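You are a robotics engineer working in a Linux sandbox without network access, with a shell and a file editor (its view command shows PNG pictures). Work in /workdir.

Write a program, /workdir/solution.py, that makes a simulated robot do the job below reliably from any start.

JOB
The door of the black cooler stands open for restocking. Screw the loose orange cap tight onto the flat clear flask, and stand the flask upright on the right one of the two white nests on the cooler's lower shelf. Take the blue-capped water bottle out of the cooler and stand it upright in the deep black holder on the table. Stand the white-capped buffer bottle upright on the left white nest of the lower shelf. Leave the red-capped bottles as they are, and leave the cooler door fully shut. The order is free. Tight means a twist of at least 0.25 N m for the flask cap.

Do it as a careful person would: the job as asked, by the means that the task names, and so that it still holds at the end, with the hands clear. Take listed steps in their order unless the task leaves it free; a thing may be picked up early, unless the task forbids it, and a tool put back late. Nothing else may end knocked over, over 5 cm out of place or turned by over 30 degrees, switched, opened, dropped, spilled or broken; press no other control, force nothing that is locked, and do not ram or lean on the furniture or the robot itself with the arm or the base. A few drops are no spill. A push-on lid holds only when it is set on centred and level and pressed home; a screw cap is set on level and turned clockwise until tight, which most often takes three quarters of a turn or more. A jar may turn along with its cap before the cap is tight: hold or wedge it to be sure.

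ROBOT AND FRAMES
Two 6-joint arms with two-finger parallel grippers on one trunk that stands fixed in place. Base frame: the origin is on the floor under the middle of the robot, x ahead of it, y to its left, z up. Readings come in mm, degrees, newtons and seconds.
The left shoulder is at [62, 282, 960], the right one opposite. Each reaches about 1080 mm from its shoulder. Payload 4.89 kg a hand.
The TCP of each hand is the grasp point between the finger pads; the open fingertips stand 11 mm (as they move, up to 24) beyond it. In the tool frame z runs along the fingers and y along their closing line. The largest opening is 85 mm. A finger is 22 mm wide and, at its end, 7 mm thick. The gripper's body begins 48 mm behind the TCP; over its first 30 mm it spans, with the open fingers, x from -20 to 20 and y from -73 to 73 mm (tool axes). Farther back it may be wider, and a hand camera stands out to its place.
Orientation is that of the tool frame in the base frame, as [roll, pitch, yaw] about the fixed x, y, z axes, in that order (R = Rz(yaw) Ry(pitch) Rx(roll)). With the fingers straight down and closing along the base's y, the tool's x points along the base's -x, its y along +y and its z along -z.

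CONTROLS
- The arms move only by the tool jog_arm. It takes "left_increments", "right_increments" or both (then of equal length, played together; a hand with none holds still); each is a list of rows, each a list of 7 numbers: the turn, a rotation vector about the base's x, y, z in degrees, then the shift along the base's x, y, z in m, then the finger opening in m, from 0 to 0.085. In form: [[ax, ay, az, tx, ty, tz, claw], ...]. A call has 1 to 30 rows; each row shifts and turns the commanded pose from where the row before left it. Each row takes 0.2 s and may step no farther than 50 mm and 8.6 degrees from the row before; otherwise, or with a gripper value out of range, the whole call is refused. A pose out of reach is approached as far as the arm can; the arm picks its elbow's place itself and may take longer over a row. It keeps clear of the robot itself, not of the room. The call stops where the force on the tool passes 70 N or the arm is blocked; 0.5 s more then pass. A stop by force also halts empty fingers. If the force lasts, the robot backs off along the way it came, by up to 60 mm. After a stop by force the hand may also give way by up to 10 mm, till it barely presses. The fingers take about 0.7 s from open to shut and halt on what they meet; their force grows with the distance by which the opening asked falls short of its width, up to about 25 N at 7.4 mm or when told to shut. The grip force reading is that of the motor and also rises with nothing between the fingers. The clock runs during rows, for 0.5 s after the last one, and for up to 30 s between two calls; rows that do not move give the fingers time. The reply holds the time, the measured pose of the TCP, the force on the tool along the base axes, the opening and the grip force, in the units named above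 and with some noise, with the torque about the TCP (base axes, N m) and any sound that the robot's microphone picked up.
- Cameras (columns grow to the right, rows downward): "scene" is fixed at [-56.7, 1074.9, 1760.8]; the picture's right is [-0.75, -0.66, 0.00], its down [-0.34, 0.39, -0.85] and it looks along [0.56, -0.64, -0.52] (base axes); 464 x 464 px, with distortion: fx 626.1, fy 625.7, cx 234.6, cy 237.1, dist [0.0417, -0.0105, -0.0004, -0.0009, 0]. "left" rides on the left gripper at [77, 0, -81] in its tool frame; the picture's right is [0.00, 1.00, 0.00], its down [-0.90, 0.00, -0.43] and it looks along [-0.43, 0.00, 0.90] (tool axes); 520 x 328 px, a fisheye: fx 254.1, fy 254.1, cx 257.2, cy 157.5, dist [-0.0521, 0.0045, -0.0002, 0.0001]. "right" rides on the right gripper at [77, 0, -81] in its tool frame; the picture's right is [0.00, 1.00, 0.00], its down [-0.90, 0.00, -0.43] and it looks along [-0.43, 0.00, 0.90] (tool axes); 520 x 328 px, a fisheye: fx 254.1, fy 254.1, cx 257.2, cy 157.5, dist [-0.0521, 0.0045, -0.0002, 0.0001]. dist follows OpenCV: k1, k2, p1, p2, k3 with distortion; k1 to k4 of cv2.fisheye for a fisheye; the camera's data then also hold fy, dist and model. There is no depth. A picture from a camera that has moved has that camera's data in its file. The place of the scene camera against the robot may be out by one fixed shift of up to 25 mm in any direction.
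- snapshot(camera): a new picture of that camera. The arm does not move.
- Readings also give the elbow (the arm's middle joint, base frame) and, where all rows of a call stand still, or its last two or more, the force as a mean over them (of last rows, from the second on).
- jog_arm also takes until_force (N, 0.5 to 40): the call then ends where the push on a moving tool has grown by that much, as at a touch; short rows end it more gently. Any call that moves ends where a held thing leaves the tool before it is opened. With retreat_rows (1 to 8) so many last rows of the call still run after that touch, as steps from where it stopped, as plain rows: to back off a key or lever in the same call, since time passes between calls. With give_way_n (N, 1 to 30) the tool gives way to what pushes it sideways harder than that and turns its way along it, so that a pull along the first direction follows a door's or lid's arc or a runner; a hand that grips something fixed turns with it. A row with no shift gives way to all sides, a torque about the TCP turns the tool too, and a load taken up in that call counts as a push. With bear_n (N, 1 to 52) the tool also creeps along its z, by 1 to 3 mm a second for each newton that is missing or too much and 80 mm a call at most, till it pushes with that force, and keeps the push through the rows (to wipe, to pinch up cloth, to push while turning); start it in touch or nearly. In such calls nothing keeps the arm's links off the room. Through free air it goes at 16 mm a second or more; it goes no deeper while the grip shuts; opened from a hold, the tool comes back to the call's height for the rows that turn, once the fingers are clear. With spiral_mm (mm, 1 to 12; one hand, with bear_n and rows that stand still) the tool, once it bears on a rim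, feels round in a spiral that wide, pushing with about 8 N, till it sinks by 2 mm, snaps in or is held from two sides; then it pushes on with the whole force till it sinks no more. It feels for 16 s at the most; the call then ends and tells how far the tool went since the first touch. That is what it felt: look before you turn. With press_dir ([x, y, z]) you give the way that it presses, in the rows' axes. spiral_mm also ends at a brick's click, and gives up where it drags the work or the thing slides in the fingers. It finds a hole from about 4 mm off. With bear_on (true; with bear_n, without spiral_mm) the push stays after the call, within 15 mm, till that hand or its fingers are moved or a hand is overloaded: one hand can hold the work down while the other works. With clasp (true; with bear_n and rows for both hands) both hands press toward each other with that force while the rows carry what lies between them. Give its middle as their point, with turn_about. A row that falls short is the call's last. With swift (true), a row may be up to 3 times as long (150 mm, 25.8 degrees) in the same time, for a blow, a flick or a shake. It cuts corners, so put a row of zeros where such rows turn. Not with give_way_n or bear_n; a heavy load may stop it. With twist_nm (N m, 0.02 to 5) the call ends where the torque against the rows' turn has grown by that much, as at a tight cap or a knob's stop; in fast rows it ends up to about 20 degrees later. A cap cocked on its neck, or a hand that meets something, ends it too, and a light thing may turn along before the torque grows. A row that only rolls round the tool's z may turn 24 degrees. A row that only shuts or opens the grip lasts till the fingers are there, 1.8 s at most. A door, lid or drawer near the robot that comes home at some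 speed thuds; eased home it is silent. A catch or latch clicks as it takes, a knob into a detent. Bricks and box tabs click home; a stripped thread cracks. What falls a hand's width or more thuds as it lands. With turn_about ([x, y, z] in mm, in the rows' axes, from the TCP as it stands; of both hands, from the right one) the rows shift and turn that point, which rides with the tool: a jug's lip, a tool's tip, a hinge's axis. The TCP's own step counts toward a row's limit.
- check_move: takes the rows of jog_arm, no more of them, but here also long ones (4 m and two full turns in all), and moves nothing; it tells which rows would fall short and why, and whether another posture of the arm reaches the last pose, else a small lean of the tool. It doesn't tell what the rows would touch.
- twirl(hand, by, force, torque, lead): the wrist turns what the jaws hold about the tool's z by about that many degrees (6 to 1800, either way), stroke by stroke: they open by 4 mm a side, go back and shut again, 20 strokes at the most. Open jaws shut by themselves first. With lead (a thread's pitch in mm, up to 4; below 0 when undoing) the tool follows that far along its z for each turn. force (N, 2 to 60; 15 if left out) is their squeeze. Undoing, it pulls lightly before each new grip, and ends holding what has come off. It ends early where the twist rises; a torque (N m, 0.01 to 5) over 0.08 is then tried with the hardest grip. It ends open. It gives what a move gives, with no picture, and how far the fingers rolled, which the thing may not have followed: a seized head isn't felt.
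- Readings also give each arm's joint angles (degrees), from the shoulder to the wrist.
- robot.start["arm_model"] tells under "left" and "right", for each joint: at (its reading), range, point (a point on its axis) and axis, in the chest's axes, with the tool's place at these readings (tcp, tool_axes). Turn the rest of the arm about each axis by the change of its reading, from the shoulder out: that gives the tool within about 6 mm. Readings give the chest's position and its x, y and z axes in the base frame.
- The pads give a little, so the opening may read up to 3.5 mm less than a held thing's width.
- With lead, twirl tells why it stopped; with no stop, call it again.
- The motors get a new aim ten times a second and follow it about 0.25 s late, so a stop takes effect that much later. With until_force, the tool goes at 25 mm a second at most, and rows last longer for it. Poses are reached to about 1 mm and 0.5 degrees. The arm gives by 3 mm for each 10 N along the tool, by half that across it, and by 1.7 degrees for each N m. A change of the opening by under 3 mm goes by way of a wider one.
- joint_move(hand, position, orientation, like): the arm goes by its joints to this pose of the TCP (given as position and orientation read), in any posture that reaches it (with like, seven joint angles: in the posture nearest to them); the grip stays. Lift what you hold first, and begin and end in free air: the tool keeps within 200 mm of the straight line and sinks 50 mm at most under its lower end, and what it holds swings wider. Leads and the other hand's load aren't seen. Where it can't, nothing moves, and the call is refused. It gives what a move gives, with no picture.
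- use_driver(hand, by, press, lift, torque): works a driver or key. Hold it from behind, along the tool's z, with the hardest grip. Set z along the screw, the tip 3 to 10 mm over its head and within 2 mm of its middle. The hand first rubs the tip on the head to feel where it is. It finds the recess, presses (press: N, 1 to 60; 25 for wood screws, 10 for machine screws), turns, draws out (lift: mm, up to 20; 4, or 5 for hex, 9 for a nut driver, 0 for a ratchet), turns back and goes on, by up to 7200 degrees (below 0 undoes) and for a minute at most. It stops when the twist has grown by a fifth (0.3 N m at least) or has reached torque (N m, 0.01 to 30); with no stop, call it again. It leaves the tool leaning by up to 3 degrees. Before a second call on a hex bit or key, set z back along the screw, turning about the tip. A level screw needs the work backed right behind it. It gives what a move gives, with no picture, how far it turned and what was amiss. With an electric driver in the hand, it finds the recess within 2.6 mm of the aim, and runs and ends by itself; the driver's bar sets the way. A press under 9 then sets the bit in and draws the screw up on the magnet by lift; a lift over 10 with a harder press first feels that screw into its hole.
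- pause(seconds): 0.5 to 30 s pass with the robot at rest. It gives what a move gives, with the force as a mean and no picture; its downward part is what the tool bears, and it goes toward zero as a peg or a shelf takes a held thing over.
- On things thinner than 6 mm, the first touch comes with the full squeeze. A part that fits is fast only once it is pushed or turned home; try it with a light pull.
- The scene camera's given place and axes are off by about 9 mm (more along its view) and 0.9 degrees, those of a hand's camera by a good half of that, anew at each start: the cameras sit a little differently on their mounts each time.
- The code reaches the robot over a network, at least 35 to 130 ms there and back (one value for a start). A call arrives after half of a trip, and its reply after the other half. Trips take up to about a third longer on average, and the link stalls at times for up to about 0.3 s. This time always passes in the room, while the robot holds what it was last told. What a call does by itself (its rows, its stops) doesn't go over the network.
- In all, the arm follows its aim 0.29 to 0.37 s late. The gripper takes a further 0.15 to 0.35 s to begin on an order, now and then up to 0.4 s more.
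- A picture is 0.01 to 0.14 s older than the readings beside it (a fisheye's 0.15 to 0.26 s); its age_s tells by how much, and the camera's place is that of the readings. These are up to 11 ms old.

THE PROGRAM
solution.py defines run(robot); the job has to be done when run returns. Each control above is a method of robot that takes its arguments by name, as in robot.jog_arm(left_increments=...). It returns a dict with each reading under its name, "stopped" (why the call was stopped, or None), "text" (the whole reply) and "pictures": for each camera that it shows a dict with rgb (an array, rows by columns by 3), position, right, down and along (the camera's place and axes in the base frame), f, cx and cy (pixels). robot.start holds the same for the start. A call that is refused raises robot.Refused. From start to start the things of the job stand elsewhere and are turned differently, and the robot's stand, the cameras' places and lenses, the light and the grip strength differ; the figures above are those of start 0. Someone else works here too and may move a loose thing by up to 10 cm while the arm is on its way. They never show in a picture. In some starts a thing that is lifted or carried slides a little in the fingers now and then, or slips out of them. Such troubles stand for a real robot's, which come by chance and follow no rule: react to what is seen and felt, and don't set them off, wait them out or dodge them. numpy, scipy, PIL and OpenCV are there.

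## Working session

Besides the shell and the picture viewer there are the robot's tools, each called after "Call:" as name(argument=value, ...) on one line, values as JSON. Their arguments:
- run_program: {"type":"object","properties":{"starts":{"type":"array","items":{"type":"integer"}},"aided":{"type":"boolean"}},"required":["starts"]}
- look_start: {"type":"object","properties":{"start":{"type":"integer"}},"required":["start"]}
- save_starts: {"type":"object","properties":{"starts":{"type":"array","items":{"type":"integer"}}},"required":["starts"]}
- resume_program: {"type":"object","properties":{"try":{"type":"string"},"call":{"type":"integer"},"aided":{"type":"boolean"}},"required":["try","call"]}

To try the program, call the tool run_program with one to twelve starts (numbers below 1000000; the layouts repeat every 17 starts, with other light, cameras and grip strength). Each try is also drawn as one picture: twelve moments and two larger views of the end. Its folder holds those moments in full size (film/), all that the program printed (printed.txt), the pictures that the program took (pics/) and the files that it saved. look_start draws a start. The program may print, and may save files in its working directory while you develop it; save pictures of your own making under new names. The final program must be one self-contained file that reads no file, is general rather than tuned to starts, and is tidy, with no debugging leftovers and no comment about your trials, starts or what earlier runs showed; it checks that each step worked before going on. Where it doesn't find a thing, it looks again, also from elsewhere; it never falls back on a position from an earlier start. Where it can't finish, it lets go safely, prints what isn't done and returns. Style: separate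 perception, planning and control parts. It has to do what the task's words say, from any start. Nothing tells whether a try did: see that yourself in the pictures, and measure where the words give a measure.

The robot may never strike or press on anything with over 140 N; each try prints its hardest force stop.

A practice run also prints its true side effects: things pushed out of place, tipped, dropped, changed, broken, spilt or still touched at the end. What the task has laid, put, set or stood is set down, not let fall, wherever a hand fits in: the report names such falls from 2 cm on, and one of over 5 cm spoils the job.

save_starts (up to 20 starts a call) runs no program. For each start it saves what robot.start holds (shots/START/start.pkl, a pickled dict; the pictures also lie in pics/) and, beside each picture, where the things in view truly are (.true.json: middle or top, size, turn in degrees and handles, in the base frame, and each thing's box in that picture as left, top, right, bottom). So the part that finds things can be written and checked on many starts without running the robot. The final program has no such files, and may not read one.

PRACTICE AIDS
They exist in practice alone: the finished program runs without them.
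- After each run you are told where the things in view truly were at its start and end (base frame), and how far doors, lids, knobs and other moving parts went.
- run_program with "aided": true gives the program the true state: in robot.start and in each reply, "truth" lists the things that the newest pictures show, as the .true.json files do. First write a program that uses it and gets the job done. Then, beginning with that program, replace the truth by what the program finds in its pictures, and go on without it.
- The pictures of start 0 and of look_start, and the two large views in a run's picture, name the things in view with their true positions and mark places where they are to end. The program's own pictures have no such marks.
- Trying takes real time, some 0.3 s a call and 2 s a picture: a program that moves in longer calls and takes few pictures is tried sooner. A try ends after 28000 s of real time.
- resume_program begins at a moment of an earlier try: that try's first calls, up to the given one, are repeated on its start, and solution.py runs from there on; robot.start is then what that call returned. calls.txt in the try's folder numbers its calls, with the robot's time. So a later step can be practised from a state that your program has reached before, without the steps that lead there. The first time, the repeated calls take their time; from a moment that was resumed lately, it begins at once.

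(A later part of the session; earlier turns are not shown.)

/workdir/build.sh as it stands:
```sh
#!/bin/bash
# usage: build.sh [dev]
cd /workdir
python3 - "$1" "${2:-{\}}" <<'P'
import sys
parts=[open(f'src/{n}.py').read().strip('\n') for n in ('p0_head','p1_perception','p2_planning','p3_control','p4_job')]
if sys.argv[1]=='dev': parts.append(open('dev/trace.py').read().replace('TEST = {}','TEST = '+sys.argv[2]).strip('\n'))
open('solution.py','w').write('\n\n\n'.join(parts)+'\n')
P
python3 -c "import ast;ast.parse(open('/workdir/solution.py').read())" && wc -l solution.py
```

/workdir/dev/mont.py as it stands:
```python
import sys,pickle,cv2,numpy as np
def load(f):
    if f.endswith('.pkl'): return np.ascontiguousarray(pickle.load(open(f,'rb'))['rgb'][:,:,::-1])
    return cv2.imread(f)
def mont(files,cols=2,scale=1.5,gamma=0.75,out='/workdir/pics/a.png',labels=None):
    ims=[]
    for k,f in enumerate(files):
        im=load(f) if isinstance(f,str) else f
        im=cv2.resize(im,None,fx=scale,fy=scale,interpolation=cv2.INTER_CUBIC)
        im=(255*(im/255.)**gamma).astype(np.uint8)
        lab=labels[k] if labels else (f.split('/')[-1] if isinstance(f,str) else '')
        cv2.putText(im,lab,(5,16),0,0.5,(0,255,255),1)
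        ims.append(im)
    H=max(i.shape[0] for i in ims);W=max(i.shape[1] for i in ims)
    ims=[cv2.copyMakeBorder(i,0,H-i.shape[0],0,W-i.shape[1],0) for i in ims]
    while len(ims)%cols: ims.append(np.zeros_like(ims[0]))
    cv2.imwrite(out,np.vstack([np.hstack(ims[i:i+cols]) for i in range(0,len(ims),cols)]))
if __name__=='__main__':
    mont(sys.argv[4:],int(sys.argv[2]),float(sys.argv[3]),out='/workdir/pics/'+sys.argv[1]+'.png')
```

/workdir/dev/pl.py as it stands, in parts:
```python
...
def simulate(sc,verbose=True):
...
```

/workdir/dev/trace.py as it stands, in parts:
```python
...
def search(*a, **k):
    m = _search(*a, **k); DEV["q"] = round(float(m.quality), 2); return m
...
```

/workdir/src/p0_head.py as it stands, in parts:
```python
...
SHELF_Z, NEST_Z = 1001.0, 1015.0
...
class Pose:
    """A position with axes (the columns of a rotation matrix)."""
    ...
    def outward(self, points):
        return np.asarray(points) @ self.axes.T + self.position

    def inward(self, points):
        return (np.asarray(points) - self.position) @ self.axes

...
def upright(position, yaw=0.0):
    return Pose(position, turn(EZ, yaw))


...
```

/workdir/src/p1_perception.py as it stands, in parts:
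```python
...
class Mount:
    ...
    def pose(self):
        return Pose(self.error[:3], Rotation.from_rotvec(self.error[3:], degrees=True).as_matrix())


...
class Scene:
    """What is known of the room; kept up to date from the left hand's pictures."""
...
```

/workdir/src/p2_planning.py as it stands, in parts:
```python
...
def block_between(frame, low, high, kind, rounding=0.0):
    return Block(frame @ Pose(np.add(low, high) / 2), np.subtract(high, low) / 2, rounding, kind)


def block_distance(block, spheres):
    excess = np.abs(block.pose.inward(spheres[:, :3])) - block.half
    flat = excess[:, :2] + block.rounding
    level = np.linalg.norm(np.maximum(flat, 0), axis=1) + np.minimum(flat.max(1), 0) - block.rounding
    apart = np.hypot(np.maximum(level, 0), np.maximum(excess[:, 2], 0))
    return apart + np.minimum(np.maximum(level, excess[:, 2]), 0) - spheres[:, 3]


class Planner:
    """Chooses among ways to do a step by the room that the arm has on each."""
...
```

```bash
cd /workdir; sed -n 222,282p src/p1_perception.py; cat dev/trace.py; ls runs | tail -20; cat dev/lg.sh
```

```text
    return hits / max(seen, 0.6 * total)


def standing(pose, oblong=False):
    """The ways in which a thing can move on a level surface."""
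    shifts = [Freedom(EX, None, 30.0), Freedom(EY, None, 30.0)]
    return shifts + [Freedom(EZ, pose.position, 20.0)] * oblong


def _motion_rates(points, rates, freedoms):
    return np.column_stack([rates @ axis if pivot is None else
                            (rates * np.cross(np.radians(axis), points - pivot)).sum(1)
                            for axis, pivot, _ in freedoms])


def adjust(targets, reaches=(5, 3, 2, 1.5), calibrate=False, in_hand=False):
    """Fits (views, shape, pose, freedoms) targets to their pictures and returns the poses.

    With calibrate, the camera mount is fitted along with them.
    """
    poses = [target[2] for target in targets]
    starts = np.cumsum([6] + [len(target[3]) for target in targets])
    mount = targets[0][0][0].mount
    mount_spread = [6.0] * 3 + [0.7] * 3 if calibrate else [1e-4] * 6
    stiffness = 1 / np.square(mount_spread + [f.spread for target in targets for f in target[3]])
    moved = np.zeros(starts[-1])
    moved[:6] = mount.error * calibrate
    for reach in reaches:
        blocks = []
        for (views, shape, _, freedoms), pose, start in zip(targets, poses, starts):
            for view in views:
                points, rates, offsets, strengths = edge_offsets(view, shape, pose, reach, in_hand)
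                camera = view.camera
                mount_freedoms = [Freedom(axis, pivot, 0) for pivot in (None, camera.position)
                                  for axis in camera.axes.T]
                rows = np.zeros((len(points), starts[-1]))
                rows[:, :6] = -_motion_rates(points, rates, mount_freedoms)
                rows[:, start:start + len(freedoms)] = _motion_rates(points, rates, freedoms)
                blocks.append((rows, offsets, np.nan_to_num(strengths)))
        rows, offsets, strengths = map(np.concatenate, zip(*blocks))
        step = np.zeros(starts[-1])
        for tolerance in (reach, reach / 2, reach / 3):
            weights = strengths / (1 + ((offsets - rows @ step) / tolerance) ** 2) ** 2
            step = np.linalg.solve(rows.T @ (rows * weights[:, None]) + np.diag(stiffness),
                                   rows.T @ (weights * offsets) - stiffness * moved)
        moved += step
        if calibrate:
            mount.error = moved[:6].copy()
        for index, (target, start) in enumerate(zip(targets, starts)):
            for (axis, pivot, _), amount in zip(target[3], step[start:]):
                pose = poses[index]
                poses[index] = pose.shifted(amount * axis) if pivot is None else pose.turned(axis, amount, pivot)
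    return poses


def scan(views, shape, pose, shifts, step, in_hand=False):
    """Scores a shape at a pose moved by each of many shifts, which lie a step apart."""
    hits, seen, total = np.zeros(len(shifts)), np.zeros(len(shifts)), 0
    for view in views:
        points, _, normals, channels = view.trace(shape, pose)
        spacing = step * view.focal[0] / np.linalg.norm(points - view.camera.position, axis=1).min()


# ---------------- development trace (not part of the final program) ----------------
import os, pickle, sys, time, traceback
TEST = {}
np.set_printoptions(precision=1, suppress=True, linewidth=200)
NAMES = {"orange cap": "flask cap", "flask": "culture flask", "water bottle": "sterile water bottle",
         "buffer bottle": "buffer bottle", "black holder": "deep plate holder seat"}
DEV = dict(n=0, truth={}, seen={}, views=[], job=None, log=None, t=0)
def log(*a):
    DEV["log"].write(f"[{DEV['n']} {DEV['t']:.0f}s] " + " ".join(str(x) for x in a) + "\n"); DEV["log"].flush()
def say(*a):
    log(*a); print(f"[{DEV['n']}]", *a)
def true_pose(name):
    t = DEV["truth"].get(NAMES[name])
    if not t: return None
    if "top" in t: return upright(np.array(t["top"]) - [0, 0, 6], t["yaw"] + 90)
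    return upright((*t["centre"][:2], t["foot_top_z"][0]), t["yaw"])
_call = Link.call
def call(self, control, **k):
    DEV["n"] += 1
    try: r = _call(self, control, **k)
    except Unfinished as e: say("REFUSED", e); raise
    DEV["t"] = r.get("t", DEV["t"])
    job = DEV["job"]
    who = [f.name for f in traceback.extract_stack() if f.name in vars(Job)][-1:]
    h = "right" if "right_increments" in k else "left"
    log(control, *who, {a: b for a, b in k.items() if "increments" not in a and a not in ("like", "position", "orientation")}, h[0], r.get(h + "_position"), "w", r.get(h + "_width"),
        "F", r.get(h + "_ft_force"), "T", r.get(h + "_ft_torque"), "q6", r.get(h + "_joint angles", [0])[-1], (r["stopped"] or "")[:90], *[l for l in r["text"].split("\n") if l.startswith("heard")])
    if r["stopped"] and "asked" not in r["stopped"]: say("STOP", *who, r["stopped"][:110])
    if "heard" in r["text"] and "thud" in r["text"]: say("THUD", *who)
    if control == "snapshot": DEV["picture"] = r["pictures"][k["camera"]]
    hand = job.left.pose
    DEV["truth"] = {t["name"]: t for t in r.get("truth") or []}
    for name, tn in NAMES.items():
        t = DEV["truth"].get(tn)
        if not t: continue
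        c = np.array(t.get("centre") or t.get("top")); rel = hand.inward(c); tilt = t.get("tilt", 0)
        if name in DEV["seen"]:
            c0, rel0, tilt0 = DEV["seen"][name]
            if np.abs(c - c0).max() > 3:
                if np.linalg.norm(rel) < 110 and job.left.asked_opening == 0:
                    if np.abs(rel - rel0).max() > 3.5 and np.linalg.norm(rel0) < 110: say("SLID", *who, name, np.round(rel0), "->", np.round(rel), "tilt", tilt0, "->", tilt, "z", c[2])
                elif not (name == "orange cap" and job.scene.flask.top is not COLLAR):
                    say("MOVED", *who, name, c0, "->", c, "yaw", t["yaw"], "tilt", tilt, "hand", np.round(hand.position))
        DEV["seen"][name] = (c, rel, tilt)
    return r
Link.call = call
_view = Arm.look
def view(self):
    v = _view(self); picture = DEV["picture"]
    DEV["views"].append(dict(n=DEV["n"], hand=self.hand, tcp=v.hand.position, R=v.hand.axes, w=v.opening, mount=self.mount.error.copy(), truth=list(DEV["truth"].values()),
        load=self.load and (self.load.thing.name, self.load.in_hand.position, self.load.in_hand.axes), **{a: b for a, b in picture.items() if a != "rgb"}))
    return v
Arm.look = view
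_search = search
def search(*a, **k):
    m = _search(*a, **k); DEV["q"] = round(float(m.quality), 2); return m
_find = Scene.find
def find(self, thing, views, guesses, *a):
    ok = _find(self, thing, views, guesses, *a); p = true_pose(thing.name)
    e = None if not ok or p is None else np.append(thing.pose.position - p.position, wrap(thing.pose.yaw - p.yaw, 180) * thing.oblong)
    if ok and thing is self.cap and (thing.top is not LOOSE_CAP or DEV["truth"].get("flask cap", {}).get("tilt", 0) > 5):
        t = DEV["truth"].get("flask cap", {}); e = None
        say("CAP", "rolled" if thing.top is ROLLED_CAP else "upturned" if thing.top is UPTURNED_CAP else "upright", thing.pose.position, "%.0f" % thing.pose.yaw, DEV["q"], "true", t.get("centre"), t.get("yaw"), t.get("tilt"))
    log("   find", thing.name, ok, "q", DEV["q"], "guesses", len(guesses), "err", e)
    if e is not None and np.abs(e).max() > 6: say("BADFIND", thing.name, e, DEV["q"])
    return ok
Scene.find = find
def wrap_measure(f, tag):
    def g(v, load):
        r = f(v, load); p = true_pose(load.thing.name)
        if r is None: say(tag, "None", load.thing.name)
        else:
            w = v.hand @ r.in_hand; t = DEV["truth"].get(NAMES[load.thing.name])
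            half = {"flask": 78, "orange cap": 8.5}.get(load.thing.name, 88)
            (say if r is not load and tag == "in_hand" else log)("   ", tag, load.thing.name, "change", r.in_hand.position - load.in_hand.position, "tilt %.1f" % (w.pitch + 90),
                *(["err", w.outward((0, 0, half)) - t["centre"], "true tilt", t["tilt"], "yaw err %.1f" % wrap(w.yaw - p.yaw, 180)] if p else []))
        return r
    return g
measure_in_hand = wrap_measure(measure_in_hand, "in_hand"); measure_hanging = wrap_measure(measure_hanging, "hanging")
_hook = Job._hook_cap
def hook(self, *a):
    ok = _hook(self, *a)
    (log if ok else say)("hook", ok, a[2], "z %.1f" % ((self.left.pose @ self.left.load.in_hand).position[2] - 956)); return ok
Job._hook_cap = hook
_init = Job.__init__
def init(self, robot):
    _init(self, robot); DEV["job"] = self
Job.__init__ = init
if TEST:
    import random
    _swing = Arm.swing
    def swing(self, *t, **k):
        job = DEV["job"]
        if self.load and self.load.thing is job.scene.cap and DEV.setdefault("drops", 0) < TEST.get("drops", 0) and traceback.extract_stack()[-2].name == "_seat_cap":
            DEV["drops"] += 1; share = random.uniform(0.05, 0.8); here = self.pose
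            mid = Pose(here.position + share * (t[0].position - here.position), here.axes)
            self.load = None; rows = min(max(int(mid.distance(here) / TEST["step"]), 1), 20); d = (t[0].position - here.position); d = d / np.linalg.norm(d) * TEST["step"] / 1000
            self.link.call("jog_arm", left_increments=[[0, 0, TEST.get("spin", 3), *map(float, d), 0.0]] * max(rows - 2, 1) + [[0, 0, TEST.get("spin", 3), *map(float, d), 0.045]] * 3 + [[0] * 6 + [0.045]] * 6)
            self.asked_opening = 0; raise Slipped("TEST drop")
        return _swing(self, *t, **k)
    Arm.swing = swing
    ATTEMPTS = TEST.get("attempts", ATTEMPTS)
    if TEST.get("short"):
        def stop(self): raise SystemError
        Job._lift_by_cap = stop
_run = run
def run(robot):
    DEV["log"] = open("log.txt", "w"); t0 = time.process_time()
    try: _run(robot)
    except SystemError: print("SHORT OK")
    finally:
        pickle.dump(DEV["views"], open("views.pkl", "wb"))
        print("calls", DEV["n"], "t", DEV["t"], "cpu %.0f" % (time.process_time() - t0))
029_start34
029_start35
029_start36
029_start37
029_start38
029_start39
029_start40
030_start30
030_start33
031_start33
032_start30
033_start0
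033_start10
033_start3
033_start5
034_start12
034_start15
034_start2
034_start6
034_start9
#!/bin/bash
# lg.sh run from to
awk -v a=$2 -v b=$3 '{n=substr($1,2)+0} n>=a && n<=b' /workdir/runs/$1*/log.txt | grep -v snapshot | sed 's/jog_arm //; s/stopped in row [0-9]* (.* hand): //; s/the force on the tool changed by as much[^h]*\(h[^e][^h]*\)*/TOUCH /; s/ {} / /; s/ q6 [-0-9.]*//' | cut -c1-190
```

```bash
cd /workdir; cp -r src src_034; ./build.sh dev; grep -n "^TEST" solution.py
```

```text
1839 solution.py
1729:TEST = {}
```

Call:
run_program(starts=[41,42,43,44,45,46], aided=true)

```text
start 41: the program ran to its end; ended at 412 s after 173 calls; force stops 0; side effects: none; picture: runs/035_start41/film.png
truly, at the start (base frame, mm): culture flask middle [789.0, 469.0, 878.0], turned 74.0 degrees; lower right cooler nest top [750.0, -85.0, 1015.0], turned -90.0 degrees; sterile water bottle middle [750.0, 50.0, 1103.0], turned -90.0 degrees; deep plate holder seat top [640.0, 433.0, 806.0], turned -90.0 degrees; buffer bottle middle [748.0, 719.0, 888.0], turned -101.0 degrees; lower left cooler nest top [750.0, 50.0, 1015.0], turned -90.0 degrees; cooler door middle [358.0, -156.0, 1289.0], turned to 65.0 degrees (shut 0.0, open 120.0)
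truly, at the end (base frame, mm): culture flask middle [750.0, -86.0, 1093.0], turned -13.0 degrees; lower right cooler nest top [750.0, -85.0, 1015.0], turned -90.0 degrees; sterile water bottle middle [637.0, 431.0, 894.0], turned -84.0 degrees; deep plate holder seat top [640.0, 433.0, 806.0], turned -90.0 degrees; buffer bottle middle [750.0, 49.0, 1103.0], turned -155.0 degrees; lower left cooler nest top [750.0, 50.0, 1015.0], turned -90.0 degrees; cooler door middle [629.0, 0.0, 1289.0], turned to -0.0 degrees (shut 0.0, open 120.0); bottle cap middle [637.0, 431.0, 975.0], turned -84.0 degrees; bottle cap middle [750.0, 49.0, 1184.0], turned -155.0 degrees; deep plate holder middle [640.0, 433.0, 821.0], turned -90.0 degrees; bottle cap middle [850.0, 195.0, 1170.0], turned -86.0 degrees; medium bottle middle [850.0, 195.0, 1409.0], turned -95.0 degrees; flask cap middle [750.0, -86.0, 1166.0], turned -23.0 degrees
truly, parts that move: cooler door turns from 0 (shut) to 120 (open) degrees: 65 at the start, -0 to 65 on the way, -0 at the end
The job is done.
calls 173 t 411.9 cpu 17

start 42: the program ran to its end; ended at 428 s after 191 calls; force stops 0; side effects: none; picture: runs/035_start42/film.png
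truly, at the start (base frame, mm): culture flask middle [819.0, 355.0, 878.0], turned 36.0 degrees; lower right cooler nest top [800.0, -135.0, 1015.0], turned -90.0 degrees; sterile water bottle middle [800.0, 0.0, 1103.0], turned -90.0 degrees; deep plate holder seat top [690.0, 386.0, 806.0], turned -90.0 degrees; buffer bottle middle [775.0, 564.0, 888.0], turned 17.0 degrees; lower left cooler nest top [800.0, 0.0, 1015.0], turned -90.0 degrees; cooler door middle [408.0, -206.0, 1289.0], turned to 65.0 degrees (shut 0.0, open 120.0); bottle cap middle [775.0, 564.0, 969.0], turned 17.0 degrees
truly, at the end (base frame, mm): culture flask middle [791.0, -133.0, 1093.0], turned -12.0 degrees; lower right cooler nest top [800.0, -135.0, 1015.0], turned -90.0 degrees; sterile water bottle middle [690.0, 385.0, 894.0], turned -85.0 degrees; deep plate holder seat top [690.0, 386.0, 806.0], turned -90.0 degrees; buffer bottle middle [799.0, 0.0, 1103.0], turned 9.0 degrees; lower left cooler nest top [800.0, 0.0, 1015.0], turned -90.0 degrees; cooler door middle [679.0, -50.0, 1289.0], turned to -0.0 degrees (shut 0.0, open 120.0); bottle cap middle [690.0, 385.0, 975.0], turned -85.0 degrees; bottle cap middle [799.0, 0.0, 1184.0], turned 9.0 degrees; deep plate holder middle [690.0, 386.0, 821.0], turned -90.0 degrees; bottle cap middle [900.0, 145.0, 1170.0], turned -86.0 degrees; medium bottle middle [900.0, 145.0, 1409.0], turned -95.0 degrees
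truly, parts that move: cooler door turns from 0 (shut) to 120 (open) degrees: 65 at the start, 0 to 65 on the way, -0 at the end
[108] SLID _lift orange cap [ 77.   0. -10.] -> [ 70.   0. -11.] tilt 0 -> 0 z 1236.0
[108] SLID _lift flask [5. 0. 1.] -> [-2. -0.  0.] tilt 0 -> 0 z 1163.0
[109] SLID _travel orange cap [ 70.   0. -11.] -> [70.  0. -6.] tilt 0 -> 4 z 1188.0
[110]     in_hand flask change [-7.4 -0.  -0.3] tilt 1.1 err [ 3.8 -0.5  0.5] true tilt 4 yaw err -0.3
[156]     in_hand buffer bottle change [-60.2   0.    2.9] tilt 1.4 err [-0.6 -0.8  0.6] true tilt 0 yaw err -11.5
Mishap: the buffer bottle slipped in the fingers.
[173] SLID _lift buffer bottle [-10.   0.   5.] -> [-15.   0.   4.] tilt 0 -> 2 z 1149.0
The job is done.
calls 191 t 428.3 cpu 30

start 43: the program ran to its end; ended at 424 s after 196 calls; force stops 0; side effects: none; picture: runs/035_start43/film.png
truly, at the start (base frame, mm): culture flask middle [900.0, 346.0, 878.0], turned -90.0 degrees; lower right cooler nest top [850.0, -135.0, 1015.0], turned -90.0 degrees; sterile water bottle middle [866.0, -1.0, 1103.0], turned -23.0 degrees; deep plate holder seat top [740.0, 386.0, 806.0], turned -90.0 degrees; buffer bottle middle [769.0, 606.0, 888.0], turned 78.0 degrees; lower left cooler nest top [850.0, 0.0, 1015.0], turned -90.0 degrees; cooler door middle [458.0, -206.0, 1289.0], turned to 65.0 degrees (shut 0.0, open 120.0)
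truly, at the end (base frame, mm): culture flask middle [850.0, -135.0, 1093.0], turned 168.0 degrees; sterile water bottle middle [741.0, 387.0, 894.0], turned -17.0 degrees; deep plate holder seat top [740.0, 386.0, 806.0], turned -90.0 degrees; buffer bottle middle [852.0, -1.0, 1103.0], turned 70.0 degrees; lower left cooler nest top [850.0, 0.0, 1015.0], turned -90.0 degrees; cooler door middle [729.0, -50.0, 1289.0], turned to -0.0 degrees (shut 0.0, open 120.0); bottle cap middle [741.0, 387.0, 975.0], turned -17.0 degrees; bottle cap middle [852.0, -1.0, 1184.0], turned 70.0 degrees; deep plate holder middle [740.0, 386.0, 821.0], turned -90.0 degrees; bottle cap middle [950.0, 145.0, 1170.0], turned -86.0 degrees; medium bottle middle [950.0, 145.0, 1409.0], turned -95.0 degrees
truly, parts that move: cooler door turns from 0 (shut) to 120 (open) degrees: 65 at the start, 0 to 65 on the way, -0 at the end
[25] SLID _seat_cap orange cap [ 1.  0. 15.] -> [ 1. -1. 26.] tilt 0 -> 0 z 1005.0
[26]     in_hand orange cap change [-0.   0.  10.5] tilt 0.0 err [ 0.4  0.5 -1. ] true tilt 0 yaw err 77.9
[130] STOP _lift stopped in row 8 (left hand): the held thing left the tool; the commanded pose is now the measured one
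[130] MOVED _lift water bottle [ 866.   -1. 1132.] -> [ 811.   -2. 1103.] yaw -31.0 tilt 0 hand [ 694.    0. 1142.]
Mishap: the water bottle slipped in the fingers.
The job is done.
calls 196 t 424.0 cpu 23

start 44: the program ran to its end; ended at 493 s after 223 calls; force stops 0; side effects: none; picture: runs/035_start44/film.png
truly, at the start (base frame, mm): culture flask middle [871.0, 388.0, 878.0], turned 139.0 degrees; lower right cooler nest top [800.0, -135.0, 1015.0], turned -90.0 degrees; sterile water bottle middle [793.0, 18.0, 1103.0], turned 5.0 degrees; deep plate holder seat top [690.0, 366.0, 806.0], turned -90.0 degrees; buffer bottle middle [711.0, 650.0, 888.0], turned 145.0 degrees; lower left cooler nest top [800.0, 0.0, 1015.0], turned -90.0 degrees; cooler door middle [408.0, -206.0, 1289.0], turned to 65.0 degrees (shut 0.0, open 120.0)
truly, at the end (base frame, mm): culture flask middle [796.0, -133.0, 1093.0], turned -12.0 degrees; lower right cooler nest top [800.0, -135.0, 1015.0], turned -90.0 degrees; sterile water bottle middle [694.0, 367.0, 894.0], turned 15.0 degrees; deep plate holder seat top [690.0, 366.0, 806.0], turned -90.0 degrees; buffer bottle middle [799.0, 1.0, 1103.0], turned 120.0 degrees; lower left cooler nest top [800.0, 0.0, 1015.0], turned -90.0 degrees; cooler door middle [679.0, -50.0, 1289.0], turned to -0.0 degrees (shut 0.0, open 120.0); bottle cap middle [694.0, 367.0, 975.0], turned 15.0 degrees; bottle cap middle [799.0, 1.0, 1184.0], turned 120.0 degrees; deep plate holder middle [690.0, 366.0, 821.0], turned -90.0 degrees; bottle cap middle [900.0, 145.0, 1170.0], turned -86.0 degrees; medium bottle middle [900.0, 145.0, 1409.0], turned -95.0 degrees
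truly, parts that move: cooler door turns from 0 (shut) to 120 (open) degrees: 65 at the start, -0 to 65 on the way, -0 at the end
[117]     in_hand flask change [-4.1 -0.   3.3] tilt 2.9 err [-0.   0.8  0.2] true tilt 2 yaw err 0.2
[140] SLID _lift water bottle [-10.   0.   3.] -> [-15.   0.   4.] tilt 0 -> 2 z 1129.0
[141] SLID _travel water bottle [-15.   0.   4.] -> [-20.  -0.   4.] tilt 2 -> 3 z 1145.0
[144]     in_hand water bottle change [-9.6  0.   4. ] tilt 2.9 err [-0.3  1.2  0. ] true tilt 3 yaw err -14.9
[145] SLID _travel water bottle [-20.   0.   4.] -> [-29.   0.   5.] tilt 3 -> 2 z 1138.0
[147]     in_hand water bottle change [-8.3  0.   2.9] tilt 1.8 err [-0.8  1.1  0.4] true tilt 2 yaw err -14.4
Mishap: the water bottle slid too far in the fingers.
[149] SLID _travel water bottle [-29.   0.   5.] -> [-34.  -1.   6.] tilt 2 -> 2 z 1129.0
[176] SLID _travel water bottle [-11.  -0.   3.] -> [-17.   0.   4.] tilt 0 -> 3 z 1150.0
[177]     in_hand water bottle change [-6.  -0.   3.4] tilt 3.0 err [-0.6  0.2 -0. ] true tilt 3 yaw err -14.7
[181] SLID _lower water bottle [-17.   0.   3.] -> [-21.   0.   5.] tilt 0 -> 2 z 951.0
The job is done.
calls 223 t 493.3 cpu 17

start 45: the program ran to its end; ended at 406 s after 174 calls; force stops 0; side effects: none; picture: runs/035_start45/film.png
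truly, at the start (base frame, mm): culture flask middle [818.0, 361.0, 878.0], turned -9.0 degrees; lower right cooler nest top [800.0, -135.0, 1015.0], turned -90.0 degrees; sterile water bottle middle [777.0, -11.0, 1103.0], turned -90.0 degrees; deep plate holder seat top [690.0, 448.0, 806.0], turned -90.0 degrees; buffer bottle middle [777.0, 617.0, 888.0], turned -92.0 degrees; lower left cooler nest top [800.0, 0.0, 1015.0], turned -90.0 degrees; cooler door middle [408.0, -206.0, 1289.0], turned to 65.0 degrees (shut 0.0, open 120.0)
truly, at the end (base frame, mm): culture flask middle [797.0, -135.0, 1093.0], turned 171.0 degrees; lower right cooler nest top [800.0, -135.0, 1015.0], turned -90.0 degrees; sterile water bottle middle [688.0, 449.0, 894.0], turned -76.0 degrees; deep plate holder seat top [690.0, 448.0, 806.0], turned -90.0 degrees; buffer bottle middle [801.0, 0.0, 1103.0], turned -113.0 degrees; lower left cooler nest top [800.0, 0.0, 1015.0], turned -90.0 degrees; cooler door middle [679.0, -50.0, 1289.0], turned to -0.0 degrees (shut 0.0, open 120.0); bottle cap middle [688.0, 449.0, 975.0], turned -76.0 degrees; deep plate holder middle [690.0, 448.0, 821.0], turned -90.0 degrees; bottle cap middle [801.0, 0.0, 1184.0], turned -113.0 degrees; bottle cap middle [900.0, 145.0, 1170.0], turned -86.0 degrees; medium bottle middle [900.0, 145.0, 1409.0], turned -95.0 degrees
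truly, parts that move: cooler door turns from 0 (shut) to 120 (open) degrees: 65 at the start, 0 to 65 on the way, -0 at the end
[107] SLID _lift orange cap [ 76.  -0. -10.] -> [ 70.  -0. -13.] tilt 0 -> 1 z 1235.0
[107] SLID _lift flask [ 4. -0.  1.] -> [-2.  0.  1.] tilt 0 -> 1 z 1162.0
[109]     in_hand flask change [-4.9  0.   3.8] tilt 2.9 err [ 1.6 -0.8  1. ] true tilt 1 yaw err 0.0
The job is done.
calls 174 t 405.6 cpu 19

start 46: the program ran to its end; ended at 440 s after 193 calls; force stops 0; side effects: none; picture: runs/035_start46/film.png
truly, at the start (base frame, mm): culture flask middle [879.0, 402.0, 878.0], turned -96.0 degrees; lower right cooler nest top [800.0, -135.0, 1015.0], turned -90.0 degrees; sterile water bottle middle [800.0, 0.0, 1103.0], turned -90.0 degrees; deep plate holder seat top [690.0, 359.0, 806.0], turned -90.0 degrees; buffer bottle middle [781.0, 560.0, 888.0], turned 92.0 degrees; lower left cooler nest top [800.0, 0.0, 1015.0], turned -90.0 degrees; cooler door middle [408.0, -206.0, 1289.0], turned to 65.0 degrees (shut 0.0, open 120.0); bottle cap middle [781.0, 560.0, 969.0], turned 92.0 degrees
truly, at the end (base frame, mm): culture flask middle [799.0, -137.0, 1093.0], turned 167.0 degrees; lower right cooler nest top [800.0, -135.0, 1015.0], turned -90.0 degrees; sterile water bottle middle [690.0, 358.0, 894.0], turned -75.0 degrees; deep plate holder seat top [690.0, 359.0, 806.0], turned -90.0 degrees; buffer bottle middle [800.0, -2.0, 1103.0], turned 72.0 degrees; cooler door middle [679.0, -50.0, 1289.0], turned to -0.0 degrees (shut 0.0, open 120.0); bottle cap middle [690.0, 358.0, 975.0], turned -75.0 degrees; bottle cap middle [800.0, -2.0, 1184.0], turned 72.0 degrees; deep plate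 holder middle [690.0, 359.0, 821.0], turned -90.0 degrees; bottle cap middle [900.0, 145.0, 1170.0], turned -86.0 degrees; medium bottle middle [900.0, 145.0, 1409.0], turned -95.0 degrees
truly, parts that move: cooler door turns from 0 (shut) to 120 (open) degrees: 65 at the start, -0 to 65 on the way, -0 at the end
[104] SLID _lift orange cap [ 77.   0. -10.] -> [ 42.  -2. -37.] tilt 0 -> 21 z 980.0
[104] SLID _lift flask [ 5. -0.  1.] -> [-21.  -0.  -1.] tilt 0 -> 21 z 912.0
[105]     in_hand flask change [-17.   -0.   21.9] tilt 20.4 err [-1.1 -0.7  0.1] true tilt 21 yaw err -0.5
Mishap: the flask slid too far in the fingers.
[149] SLID _travel water bottle [-9.  0.  3.] -> [-13.   0.   3.] tilt 0 -> 1 z 1151.0
[150]     in_hand water bottle change [-4.9 -0.   1.6] tilt 1.7 err [ 0.8 -0.1 -0.4] true tilt 1 yaw err 74.9
[172] SLID _travel buffer bottle [-9.  0.  5.] -> [-16.  -0.   4.] tilt 0 -> 1 z 1125.0
[173]     in_hand buffer bottle change [-5.6  0.   1.4] tilt 1.8 err [ 0.1 -0.1  0.3] true tilt 1 yaw err -75.1
The job is done.
calls 193 t 440.3 cpu 21
```

```bash
cd /workdir; ls runs/035_start41; ls shots | head -30; cat dev/pl.py | head -60; cat dev/pv.py
```

```text
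calls.txt
film
film.png
log.txt
pics
printed.txt
solution.py
views.pkl
0
1
10
11
12
13
14
15
16
2
3
4
5
6
7
8
9
import sys,json,time,pickle
exec(''.join(open(f'/workdir/src/{n}.py').read() for n in ('p0_head','p1_perception','p2_planning')))
np.set_printoptions(precision=0,suppress=True,linewidth=220)
STOP=False
def layout(i):
    th={}
    for c in ['scene','left','right']:
        for t in json.load(open(f'/workdir/shots/{i}/pics/000_{c}.true.json'))['things']: th[t['name']]=t
    sc=Scene()
    def P(n):
        t=th[n]
        return upright(np.array(t['top'])-[0,0,6*('holder' in n)],t['yaw']+90) if 'top' in t else upright((*t['centre'][:2],t['foot_top_z'][0]),t['yaw'])
    sc.bench=Pose(np.array(th['lower left cooler nest']['top'])-LEFT_NEST);sc.cap.pose=sc.bench@Pose((850,500,800))
    sc.flask.pose=P('culture flask');sc.buffer.pose=P('buffer bottle');sc.holder.pose=P('deep plate holder seat')
    sc.water.pose=P('sterile water bottle') if 'sterile water bottle' in th else sc.bench@Pose(LEFT_NEST+[20,-15,0])
    sc.door_angle=65
    return sc
def simulate(sc,verbose=True):
    pl=Planner(sc);out=[];B=sc.bench
    g=pl.cap_grasp();out.append(f'cap y{wrap(g.yaw+180):.0f} c{pl.clearance(pl.reach_path(g),opening=50,besides=[sc.cap]):.0f}')
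    load=held_load(sc.cap,g);sc.cap.pose=None
    yaw,lean=pl.hooking(load);h=(pl.cap_on_neck(yaw,lean)@load.in_hand.inverse()).at_height(HOVER_Z)
    out.append(f'hook y{wrap(h.yaw+180):.0f} c{pl.clearance([h],opening=29):.0f}')
    g=pl.neck_grasp(FIRST_TURN);out.append(f'neck y{wrap(g.yaw+180):.0f} c{pl.clearance(pl.reach_path(g),opening=45,besides=[sc.flask]):.0f}')
    g=g.turned(EZ,-FIRST_TURN,g.position);load=Load(sc.flask,g.inverse()@sc.flask.pose,28.5);sc.flask.pose=None
    p=pl.hanging_path(g,load);out.append(f'hang c{pl.clearance(p,opening=29,load=load):.0f}')
    m=pl.meeting(load);out.append(f'q6 {solve_arm("left",m)[6]:.0f}')
    load=Load(sc.flask,m.turned(EZ,-105,m.position).inverse()@m@load.in_hand,28.5)
    p=pl.parking(load);sc.flask.pose=p[-1]@load.in_hand;out.append(f'park {B.inward(sc.flask.pose.position)[:2]} y{wrap(sc.flask.pose.yaw,180):.0f} h{wrap(p[-1].yaw+180):.0f}')
    at=FLIP_END
    for k in range(3):
        t=pl.next_to_carry([t for t in (sc.flask,sc.water,sc.buffer) if not sc.is_seated(t)])
        g=pl.side_grasp(t);load=held_load(t,g);c=pl._visit_room(g,load);r=pl.clearance(pl.route(at,pl.reach_path(g)[0]),True)
        t.pose=None;at=pl.lift_path(g)[-1];lk=''
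        if t is sc.water:
            L=pl.holder_lookouts(at,load);lk=f' lk{len(L)}'
            if L: at=L[0].at_height(TRAVEL_Z);lk+=str(L[0].position-sc.holder.pose.position)
        so=B.inward(pl.stopover(load)[-1].position)[:2] if STOP else ''
        p=pl.placing(load,sc.seat(t));c2=pl._visit_room(p[-1],load);r2=pl.clearance(pl.route(at,p[0]),True,72,load)
        t.pose=p[-1]@load.in_hand;at=pl.reach_path(p[-1])[0]
        out.append(f'{t.name[:3]} a{heading(g.axes[:,2]):.0f} c{c:.0f} r{r:.0f}{lk} > a{heading(p[-1].axes[:,2]):.0f} c{c2:.0f} r{r2:.0f} d{t.pose.distance(sc.seat(t)):.0f} so{so}')
    out.append(f'aside {pl.clearance(pl.route(at,B@LEFT_ASIDE),True):.0f} door {pl.door_arc(73).args}')
    out.append('look '+' '.join(f'{pl.clearance([B@l],True):.0f}' for l in LEVEL_LOOKOUTS)+' / '+' '.join(f'{pl.clearance([B@l]):.0f}' for l in [COOLER_LOOKOUT,COOLER_CORNER]+TABLE_LOOKOUTS)+' / '+' '.join(f'{pl.clearance([l]):.0f}' for l in BENCH_LOOKOUTS))
    return out
if __name__=='__main__':
    for i in map(int,sys.argv[1:] or range(17)):
        sc=layout(i);t0=time.time()
        try: out=simulate(sc)
        except Unfinished as e: out=['FAIL '+str(e)]
        print(i,sc.bench.position[:2],' | '.join(out),f'{time.time()-t0:.0f}s')
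import sys,pickle,time,glob,os
exec(open('/workdir/src/p0_head.py').read()+open('/workdir/src/p1_perception.py').read())
np.set_printoptions(precision=1,suppress=True,linewidth=220)
from mont import mont
def loadv(f,mount):
    d=pickle.load(open(f,'rb'));v=View(d,Pose(d['tcp'],d['R']),d['w'],mount);v.truth={t['name']:t for t in d['truth'] or []};v.name=os.path.basename(f)[:-4];return v
def tpose(v,n):
    t=v.truth.get(n)
    if not t: return None
    if 'top' in t: return upright(np.array(t['top'])-[0,0,6*('holder' in n)],t['yaw']+90)
    return upright((*t['centre'][:2],t['foot_top_z'][0]),t['yaw'])
def draw(v,items,s=2,mask=False):
    im=cv2.resize(np.ascontiguousarray(v.rgb[:,:,::-1]).astype(np.uint8),None,fx=s,fy=s,interpolation=cv2.INTER_CUBIC)
    im=(255*(im/255.)**.75).astype(np.uint8)
    if mask:
        c,_=cv2.findContours(cv2.resize(v.free_area.astype(np.uint8),None,fx=s,fy=s,interpolation=0),cv2.RETR_LIST,cv2.CHAIN_APPROX_NONE);cv2.drawContours(im,c,-1,(255,0,255),1)
    for sh,p in items:
        if p is None: continue
        P,uv,n,ch=v.trace(sh,p)
        for a,b in zip(uv,n):
            a=(a+.5)*s-.5;cv2.line(im,tuple(int(x*16) for x in a),tuple(int(x*16) for x in a+b*3),(0,255,0),1,cv2.LINE_AA,4)
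    return im
def loadrun(folder):
    """views of a traced run, by call number"""
    folder=glob.glob(f'/workdir/runs/{folder}*')[0] if not folder.startswith('/') else folder
    metas=pickle.load(open(folder+'/views.pkl','rb'));files=sorted(f for f in glob.glob(folder+'/pics/*.png') if not os.path.basename(f).startswith('000'))
    assert len(files)==len(metas),(len(files),len(metas))
    V={};sc=Scene();TH={t.name:t for t in sc.things}
    for d,f in zip(metas,files):
        d=dict(d,rgb=cv2.imread(f)[:,:,::-1]);m=Mount();m.error=d['mount']
        v=View(d,Pose(d['tcp'],d['R']),d['w'],m);v.load=d['load'] and Load(TH[d['load'][0]],Pose(*d["load"][1:3]),d["w"]);v.truth={t['name']:t for t in d['truth']};V[d['n']]=v
    return V,sc
```

```bash
cd /workdir; cat > dev/t21.py <<'E'
import pickle,glob,json,re,numpy as np,collections
res=collections.defaultdict(lambda: collections.defaultdict(list))
for f in sorted(glob.glob('/workdir/runs/*/views.pkl')):
    st=int(re.search(r'start(\d+)',f).group(1)); run=f.split('/')[3]
    first={}
    for m in pickle.load(open(f,'rb')):
        for t in m['truth'] or []:
            if t['name'] in ('flask cap','culture flask','buffer bottle','sterile water bottle','deep plate holder') and t['name'] not in first:
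                first[t['name']]=(tuple(np.round(t['centre'][:2]).astype(int)),m['n'])
    for n,(c,k) in first.items():
        if k<20: res[st%17][n].append((c,run))
for l in sorted(res):
    print(l,{n[:8]:collections.Counter(str(list(map(int,c))) for c,_ in v).most_common() for n,v in res[l].items()})
E
python3 dev/t21.py
```

```text
0 {'culture ': [('[867, 376]', 2)], 'sterile ': [('[800, 0]', 2)], 'buffer b': [('[697, 603]', 2)], 'deep pla': [('[690, 372]', 2)], 'flask ca': [('[850, 500]', 2)]}
1 {'culture ': [('[874, 411]', 1)], 'sterile ': [('[800, 0]', 1)], 'buffer b': [('[662, 561]', 1)], 'deep pla': [('[690, 346]', 1)], 'flask ca': [('[850, 500]', 1)]}
2 {'culture ': [('[883, 433]', 2)], 'sterile ': [('[800, 0]', 2)], 'buffer b': [('[739, 611]', 2)], 'deep pla': [('[690, 357]', 2)], 'flask ca': [('[850, 500]', 2)]}
3 {'culture ': [('[842, 416]', 3)], 'sterile ': [('[819, 46]', 3)], 'buffer b': [('[739, 720]', 3)], 'deep pla': [('[690, 520]', 3)], 'flask ca': [('[850, 550]', 3)]}
4 {'culture ': [('[909, 485]', 3)], 'sterile ': [('[850, 50]', 3)], 'buffer b': [('[826, 648]', 3)], 'deep pla': [('[740, 386]', 3)], 'flask ca': [('[900, 550]', 3)]}
5 {'culture ': [('[884, 418]', 3)], 'sterile ': [('[800, 0]', 3)], 'buffer b': [('[700, 654]', 3)], 'deep pla': [('[722, 420]', 3)], 'flask ca': [('[850, 500]', 3)]}
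6 {'culture ': [('[865, 456]', 3)], 'sterile ': [('[802, 32]', 3)], 'buffer b': [('[646, 661]', 3)], 'deep pla': [('[690, 413]', 3)], 'flask ca': [('[850, 550]', 3)]}
7 {'culture ': [('[789, 469]', 2)], 'sterile ': [('[750, 50]', 2)], 'buffer b': [('[748, 719]', 2)], 'deep pla': [('[640, 433]', 2)], 'flask ca': [('[800, 550]', 2)]}
8 {'culture ': [('[819, 355]', 2)], 'sterile ': [('[800, 0]', 2)], 'buffer b': [('[775, 564]', 2)], 'deep pla': [('[690, 386]', 2)], 'flask ca': [('[850, 500]', 2)]}
9 {'culture ': [('[900, 346]', 6)], 'sterile ': [('[866, -1]', 6)], 'buffer b': [('[769, 606]', 6)], 'deep pla': [('[740, 386]', 6)], 'flask ca': [('[900, 500]', 6)]}
10 {'culture ': [('[871, 388]', 5)], 'sterile ': [('[793, 18]', 5)], 'buffer b': [('[711, 650]', 5)], 'deep pla': [('[690, 366]', 5)], 'flask ca': [('[850, 500]', 5)]}
11 {'culture ': [('[818, 361]', 5)], 'sterile ': [('[777, -11]', 5)], 'buffer b': [('[777, 617]', 5)], 'deep pla': [('[690, 448]', 5)], 'flask ca': [('[850, 500]', 5)]}
12 {'culture ': [('[879, 402]', 5)], 'sterile ': [('[800, 0]', 5)], 'buffer b': [('[781, 560]', 5)], 'deep pla': [('[690, 359]', 5)], 'flask ca': [('[850, 500]', 5)]}
13 {'culture ': [('[868, 415]', 5)], 'sterile ': [('[800, 0]', 5)], 'buffer b': [('[699, 571]', 5)], 'deep pla': [('[690, 444]', 5)], 'flask ca': [('[850, 500]', 4), ('[848, 498]', 1)]}
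14 {'culture ': [('[885, 344]', 2)], 'sterile ': [('[784, -1]', 2)], 'buffer b': [('[720, 621]', 2)], 'deep pla': [('[690, 385]', 2)], 'flask ca': [('[850, 500]', 2)]}
15 {'culture ': [('[859, 373]', 4)], 'sterile ': [('[832, -7]', 4)], 'buffer b': [('[666, 635]', 4)], 'deep pla': [('[690, 383]', 4)], 'flask ca': [('[850, 500]', 4)]}
16 {'culture ': [('[878, 332]', 4)], 'sterile ': [('[824, -5]', 4)], 'buffer b': [('[788, 614]', 4)], 'deep pla': [('[662, 420]', 4)], 'flask ca': [('[850, 500]', 3), ('[873, 249]', 1)]}
```

```bash
cd /workdir/dev; cat > t22.py <<'E'
import sys
sys.argv,ARGS=sys.argv[:1],sys.argv[1:]
src=open('pl.py').read().split("if __name__")[0];exec(src)
import re
def rand_layout(rng,offs):
    sc=Scene();B=sc.bench=Pose((*offs[rng.integers(len(offs))],0));sc.door_angle=65
    sc.cap.pose=B@Pose((850,500,800))
    while True:
        f=upright((rng.uniform(800,900),rng.uniform(315,450),800),rng.uniform(-180,180))
        b=upright((rng.uniform(635,815),rng.uniform(545,680),800))
        h=upright((rng.uniform(655,730),rng.uniform(325,480),800),0)
        sc.flask.pose,sc.buffer.pose,sc.holder.pose=B@f,B@b,B@h
        pl=Planner(sc)
        def gap(a,o):
            L,W=a.blocks[0][:2];r=a.blocks[0][3]
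            pts=a.pose.outward([(x*(L/2-r),y*(W/2-r),10) for x in np.linspace(-1,1,7) for y in np.linspace(-1,1,5)])
            l,w,hh,rr=o.blocks[0]
            return block_distance(block_between(o.pose,(-l/2,-w/2,0),(l/2,w/2,hh),'w',rr),np.column_stack([pts,np.full(len(pts),r)])).min()
        T=[sc.flask,sc.buffer,sc.holder,sc.cap]
        if min(gap(a,o) for a in T for o in T if a is not o)>8: break
    sc.water.pose=B@Pose((rng.uniform(770,840),rng.uniform(-25,25),NEST_Z))
    return sc
if __name__=='__main__':
    rng=np.random.default_rng(int(ARGS[0]));offs=eval(ARGS[2]) if len(ARGS)>2 else [(x,y) for x in(-50,0,50) for y in (-50,0,50)]
    for k in range(int(ARGS[1])):
        sc=rand_layout(rng,offs);B=sc.bench
        desc=f"{k} B{B.position[:2]} f{B.inward(sc.flask.pose.position)[:2]}{sc.flask.pose.yaw:.0f} b{B.inward(sc.buffer.pose.position)[:2]} h{B.inward(sc.holder.pose.position)[:2]} w{B.inward(sc.water.pose.position)[:2]}"
        try:
            out=' | '.join(simulate(sc))
            low=[m for m in re.findall(r' [cr](-?\d+)',out) if int(m)<4]
            if low or 'lk0' in out or '-1000' in out: print(desc,'LOW',out,flush=True)
        except Unfinished as e: print(desc,'FAIL',e,flush=True)
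    print('done')
E
(timeout 550 python3 t22.py 1 60 > /tmp/a1.txt &  timeout 550 python3 t22.py 2 60 > /tmp/a2.txt; wait); grep -c . /tmp/a1.txt /tmp/a2.txt; grep -h FAIL /tmp/a?.txt; tail -n1 /tmp/a?.txt | cut -c1-100
```

```text
/tmp/a1.txt:28
/tmp/a2.txt:28
7 B[50.  0.] f[859. 318.]62 b[800. 657.] h[721. 427.] w[787.  13.] FAIL there is no clear way to set the cap on the flask
8 B[50.  0.] f[883. 323.]117 b[665. 596.] h[679. 432.] w[783.  -5.] FAIL there is no clear way to set the cap on the flask
15 B[ 50. -50.] f[839. 346.]123 b[705. 677.] h[702. 433.] w[807. -10.] FAIL there is no clear way to push the door shut
16 B[-50.   0.] f[894. 342.]176 b[771. 594.] h[703. 384.] w[797.   0.] FAIL there is no clear way to take the flask from above
17 B[  0. -50.] f[891. 317.]-71 b[815. 580.] h[719. 419.] w[826.   7.] FAIL there is no clear way to take the flask from above
18 B[  0. -50.] f[876. 319.]-19 b[702. 609.] h[665. 359.] w[809.  -6.] FAIL there is no clear way to take the flask from above
20 B[50. 50.] f[854. 419.]11 b[745. 550.] h[669. 430.] w[810. -17.] FAIL there is no clear way to lift the flask
21 B[50. 50.] f[895. 336.]4 b[661. 642.] h[676. 346.] w[773. -16.] FAIL there is no clear way to set the cap on the flask
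22 B[ 50. -50.] f[854. 376.]165 b[807. 653.] h[705. 456.] w[836. -24.] FAIL there is no clear way to push the door shut
24 B[0. 0.] f[861. 320.]-25 b[758. 566.] h[684. 328.] w[776. -14.] FAIL there is no clear way to take the flask from above
27 B[ 50. -50.] f[881. 421.]150 b[756. 639.] h[667. 329.] w[775.  23.] FAIL there is no clear way to set the cap on the flask
30 B[  0. -50.] f[814. 448.]-179 b[701. 553.] h[703. 332.] w[775. -21.] FAIL there is no clear way to take the flask from above
33 B[50.  0.] f[878. 353.]149 b[728. 586.] h[668. 400.] w[796.   6.] FAIL there is no clear way to set the cap on the flask
34 B[ 50. -50.] f[835. 388.]-26 b[657. 675.] h[707. 454.] w[795.  22.] FAIL there is no clear way to push the door shut
38 B[0. 0.] f[887. 322.]65 b[714. 601.] h[708. 373.] w[806. -12.] FAIL there is no clear way to take the flask from above
40 B[50.  0.] f[820. 329.]-38 b[660. 620.] h[698. 345.] w[820.   3.] FAIL there is no clear way to take the flask from above
44 B[50. 50.] f[826. 318.]-76 b[776. 548.] h[667. 373.] w[807.  -7.] FAIL there is no clear way to take the flask from above
50 B[50.  0.] f[883. 441.]145 b[764. 636.] h[709. 414.] w[825.   0.] FAIL there is no clear way to lift the flask
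52 B[ 50. -50.] f[813. 386.]15 b[724. 573.] h[688. 460.] w[797.   0.] FAIL there is no clear way to lift the flask
55 B[50. 50.] f[824. 320.]97 b[806. 576.] h[667. 379.] w[776.   7.] FAIL there is no clear way to take the flask from above
6 B[-50. -50.] f[883. 328.]-18 b[723. 629.] h[693. 470.] w[823.   4.] FAIL there is no clear way to take the flask from above
8 B[-50.  50.] f[801. 355.]-176 b[784. 560.] h[659. 477.] w[801.  -9.] FAIL there is no clear way to take the flask from above
13 B[-50.  50.] f[861. 446.]-164 b[794. 621.] h[709. 355.] w[808. -11.] FAIL there is no clear way to lift the flask
16 B[50.  0.] f[895. 336.]6 b[757. 612.] h[724. 439.] w[832. -19.] FAIL there is no clear way to set the cap on the flask
17 B[ 50. -50.] f[820. 324.]119 b[808. 547.] h[714. 438.] w[834. -11.] FAIL there is no clear way to take the flask from above
18 B[-50.  50.] f[824. 325.]88 b[643. 639.] h[676. 401.] w[832. -13.] FAIL there is no clear way to take the flask from above
19 B[ 50. -50.] f[847. 363.]-111 b[720. 570.] h[715. 420.] w[790.  24.] FAIL there is no clear way to push the door shut
21 B[  0. -50.] f[860. 449.]167 b[813. 578.] h[700. 393.] w[786. -22.] FAIL there is no clear way to pick up the cap
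24 B[ 0. 50.] f[830. 323.]92 b[700. 634.] h[671. 328.] w[793.  14.] FAIL there is no clear way to take the flask from above
26 B[-50. -50.] f[895. 330.]-25 b[715. 641.] h[681. 401.] w[775.  -9.] FAIL there is no clear way to take the flask from above
27 B[-50.  50.] f[872. 329.]-13 b[678. 567.] h[664. 451.] w[818.  -6.] FAIL there is no clear way to take the flask from above
37 B[0. 0.] f[892. 369.]8 b[693. 680.] h[678. 439.] w[813.   9.] FAIL there is no clear way to lift the flask
42 B[0. 0.] f[880. 450.]-167 b[711. 641.] h[710. 368.] w[827.  -6.] FAIL there is no clear way to lift the flask
44 B[-50. -50.] f[866. 422.]-166 b[638. 665.] h[722. 352.] w[835.  -5.] FAIL there is no clear way to lift the flask
46 B[-50.  50.] f[857. 316.]96 b[660. 672.] h[658. 435.] w[824.   2.] FAIL there is no clear way to take the flask from above
49 B[50. 50.] f[887. 319.]-15 b[701. 659.] h[707. 406.] w[781.   9.] FAIL there is no clear way to set the cap on the flask
52 B[50. 50.] f[822. 315.]158 b[666. 658.] h[693. 334.] w[785. -12.] FAIL there is no clear way to take the flask from above
53 B[-50.   0.] f[876. 365.]-129 b[805. 614.] h[660. 476.] w[817.  -3.] FAIL there is no clear way to pick up the buffer bottle
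54 B[50.  0.] f[869. 328.]158 b[770. 641.] h[713. 459.] w[803.  16.] FAIL there is no clear way to set the cap on the flask
57 B[ 50. -50.] f[877. 329.]-164 b[777. 636.] h[726. 372.] w[805.  14.] FAIL there is no clear way to set the cap on the flask
==> /tmp/a1.txt <==
done

==> /tmp/a2.txt <==
done
```

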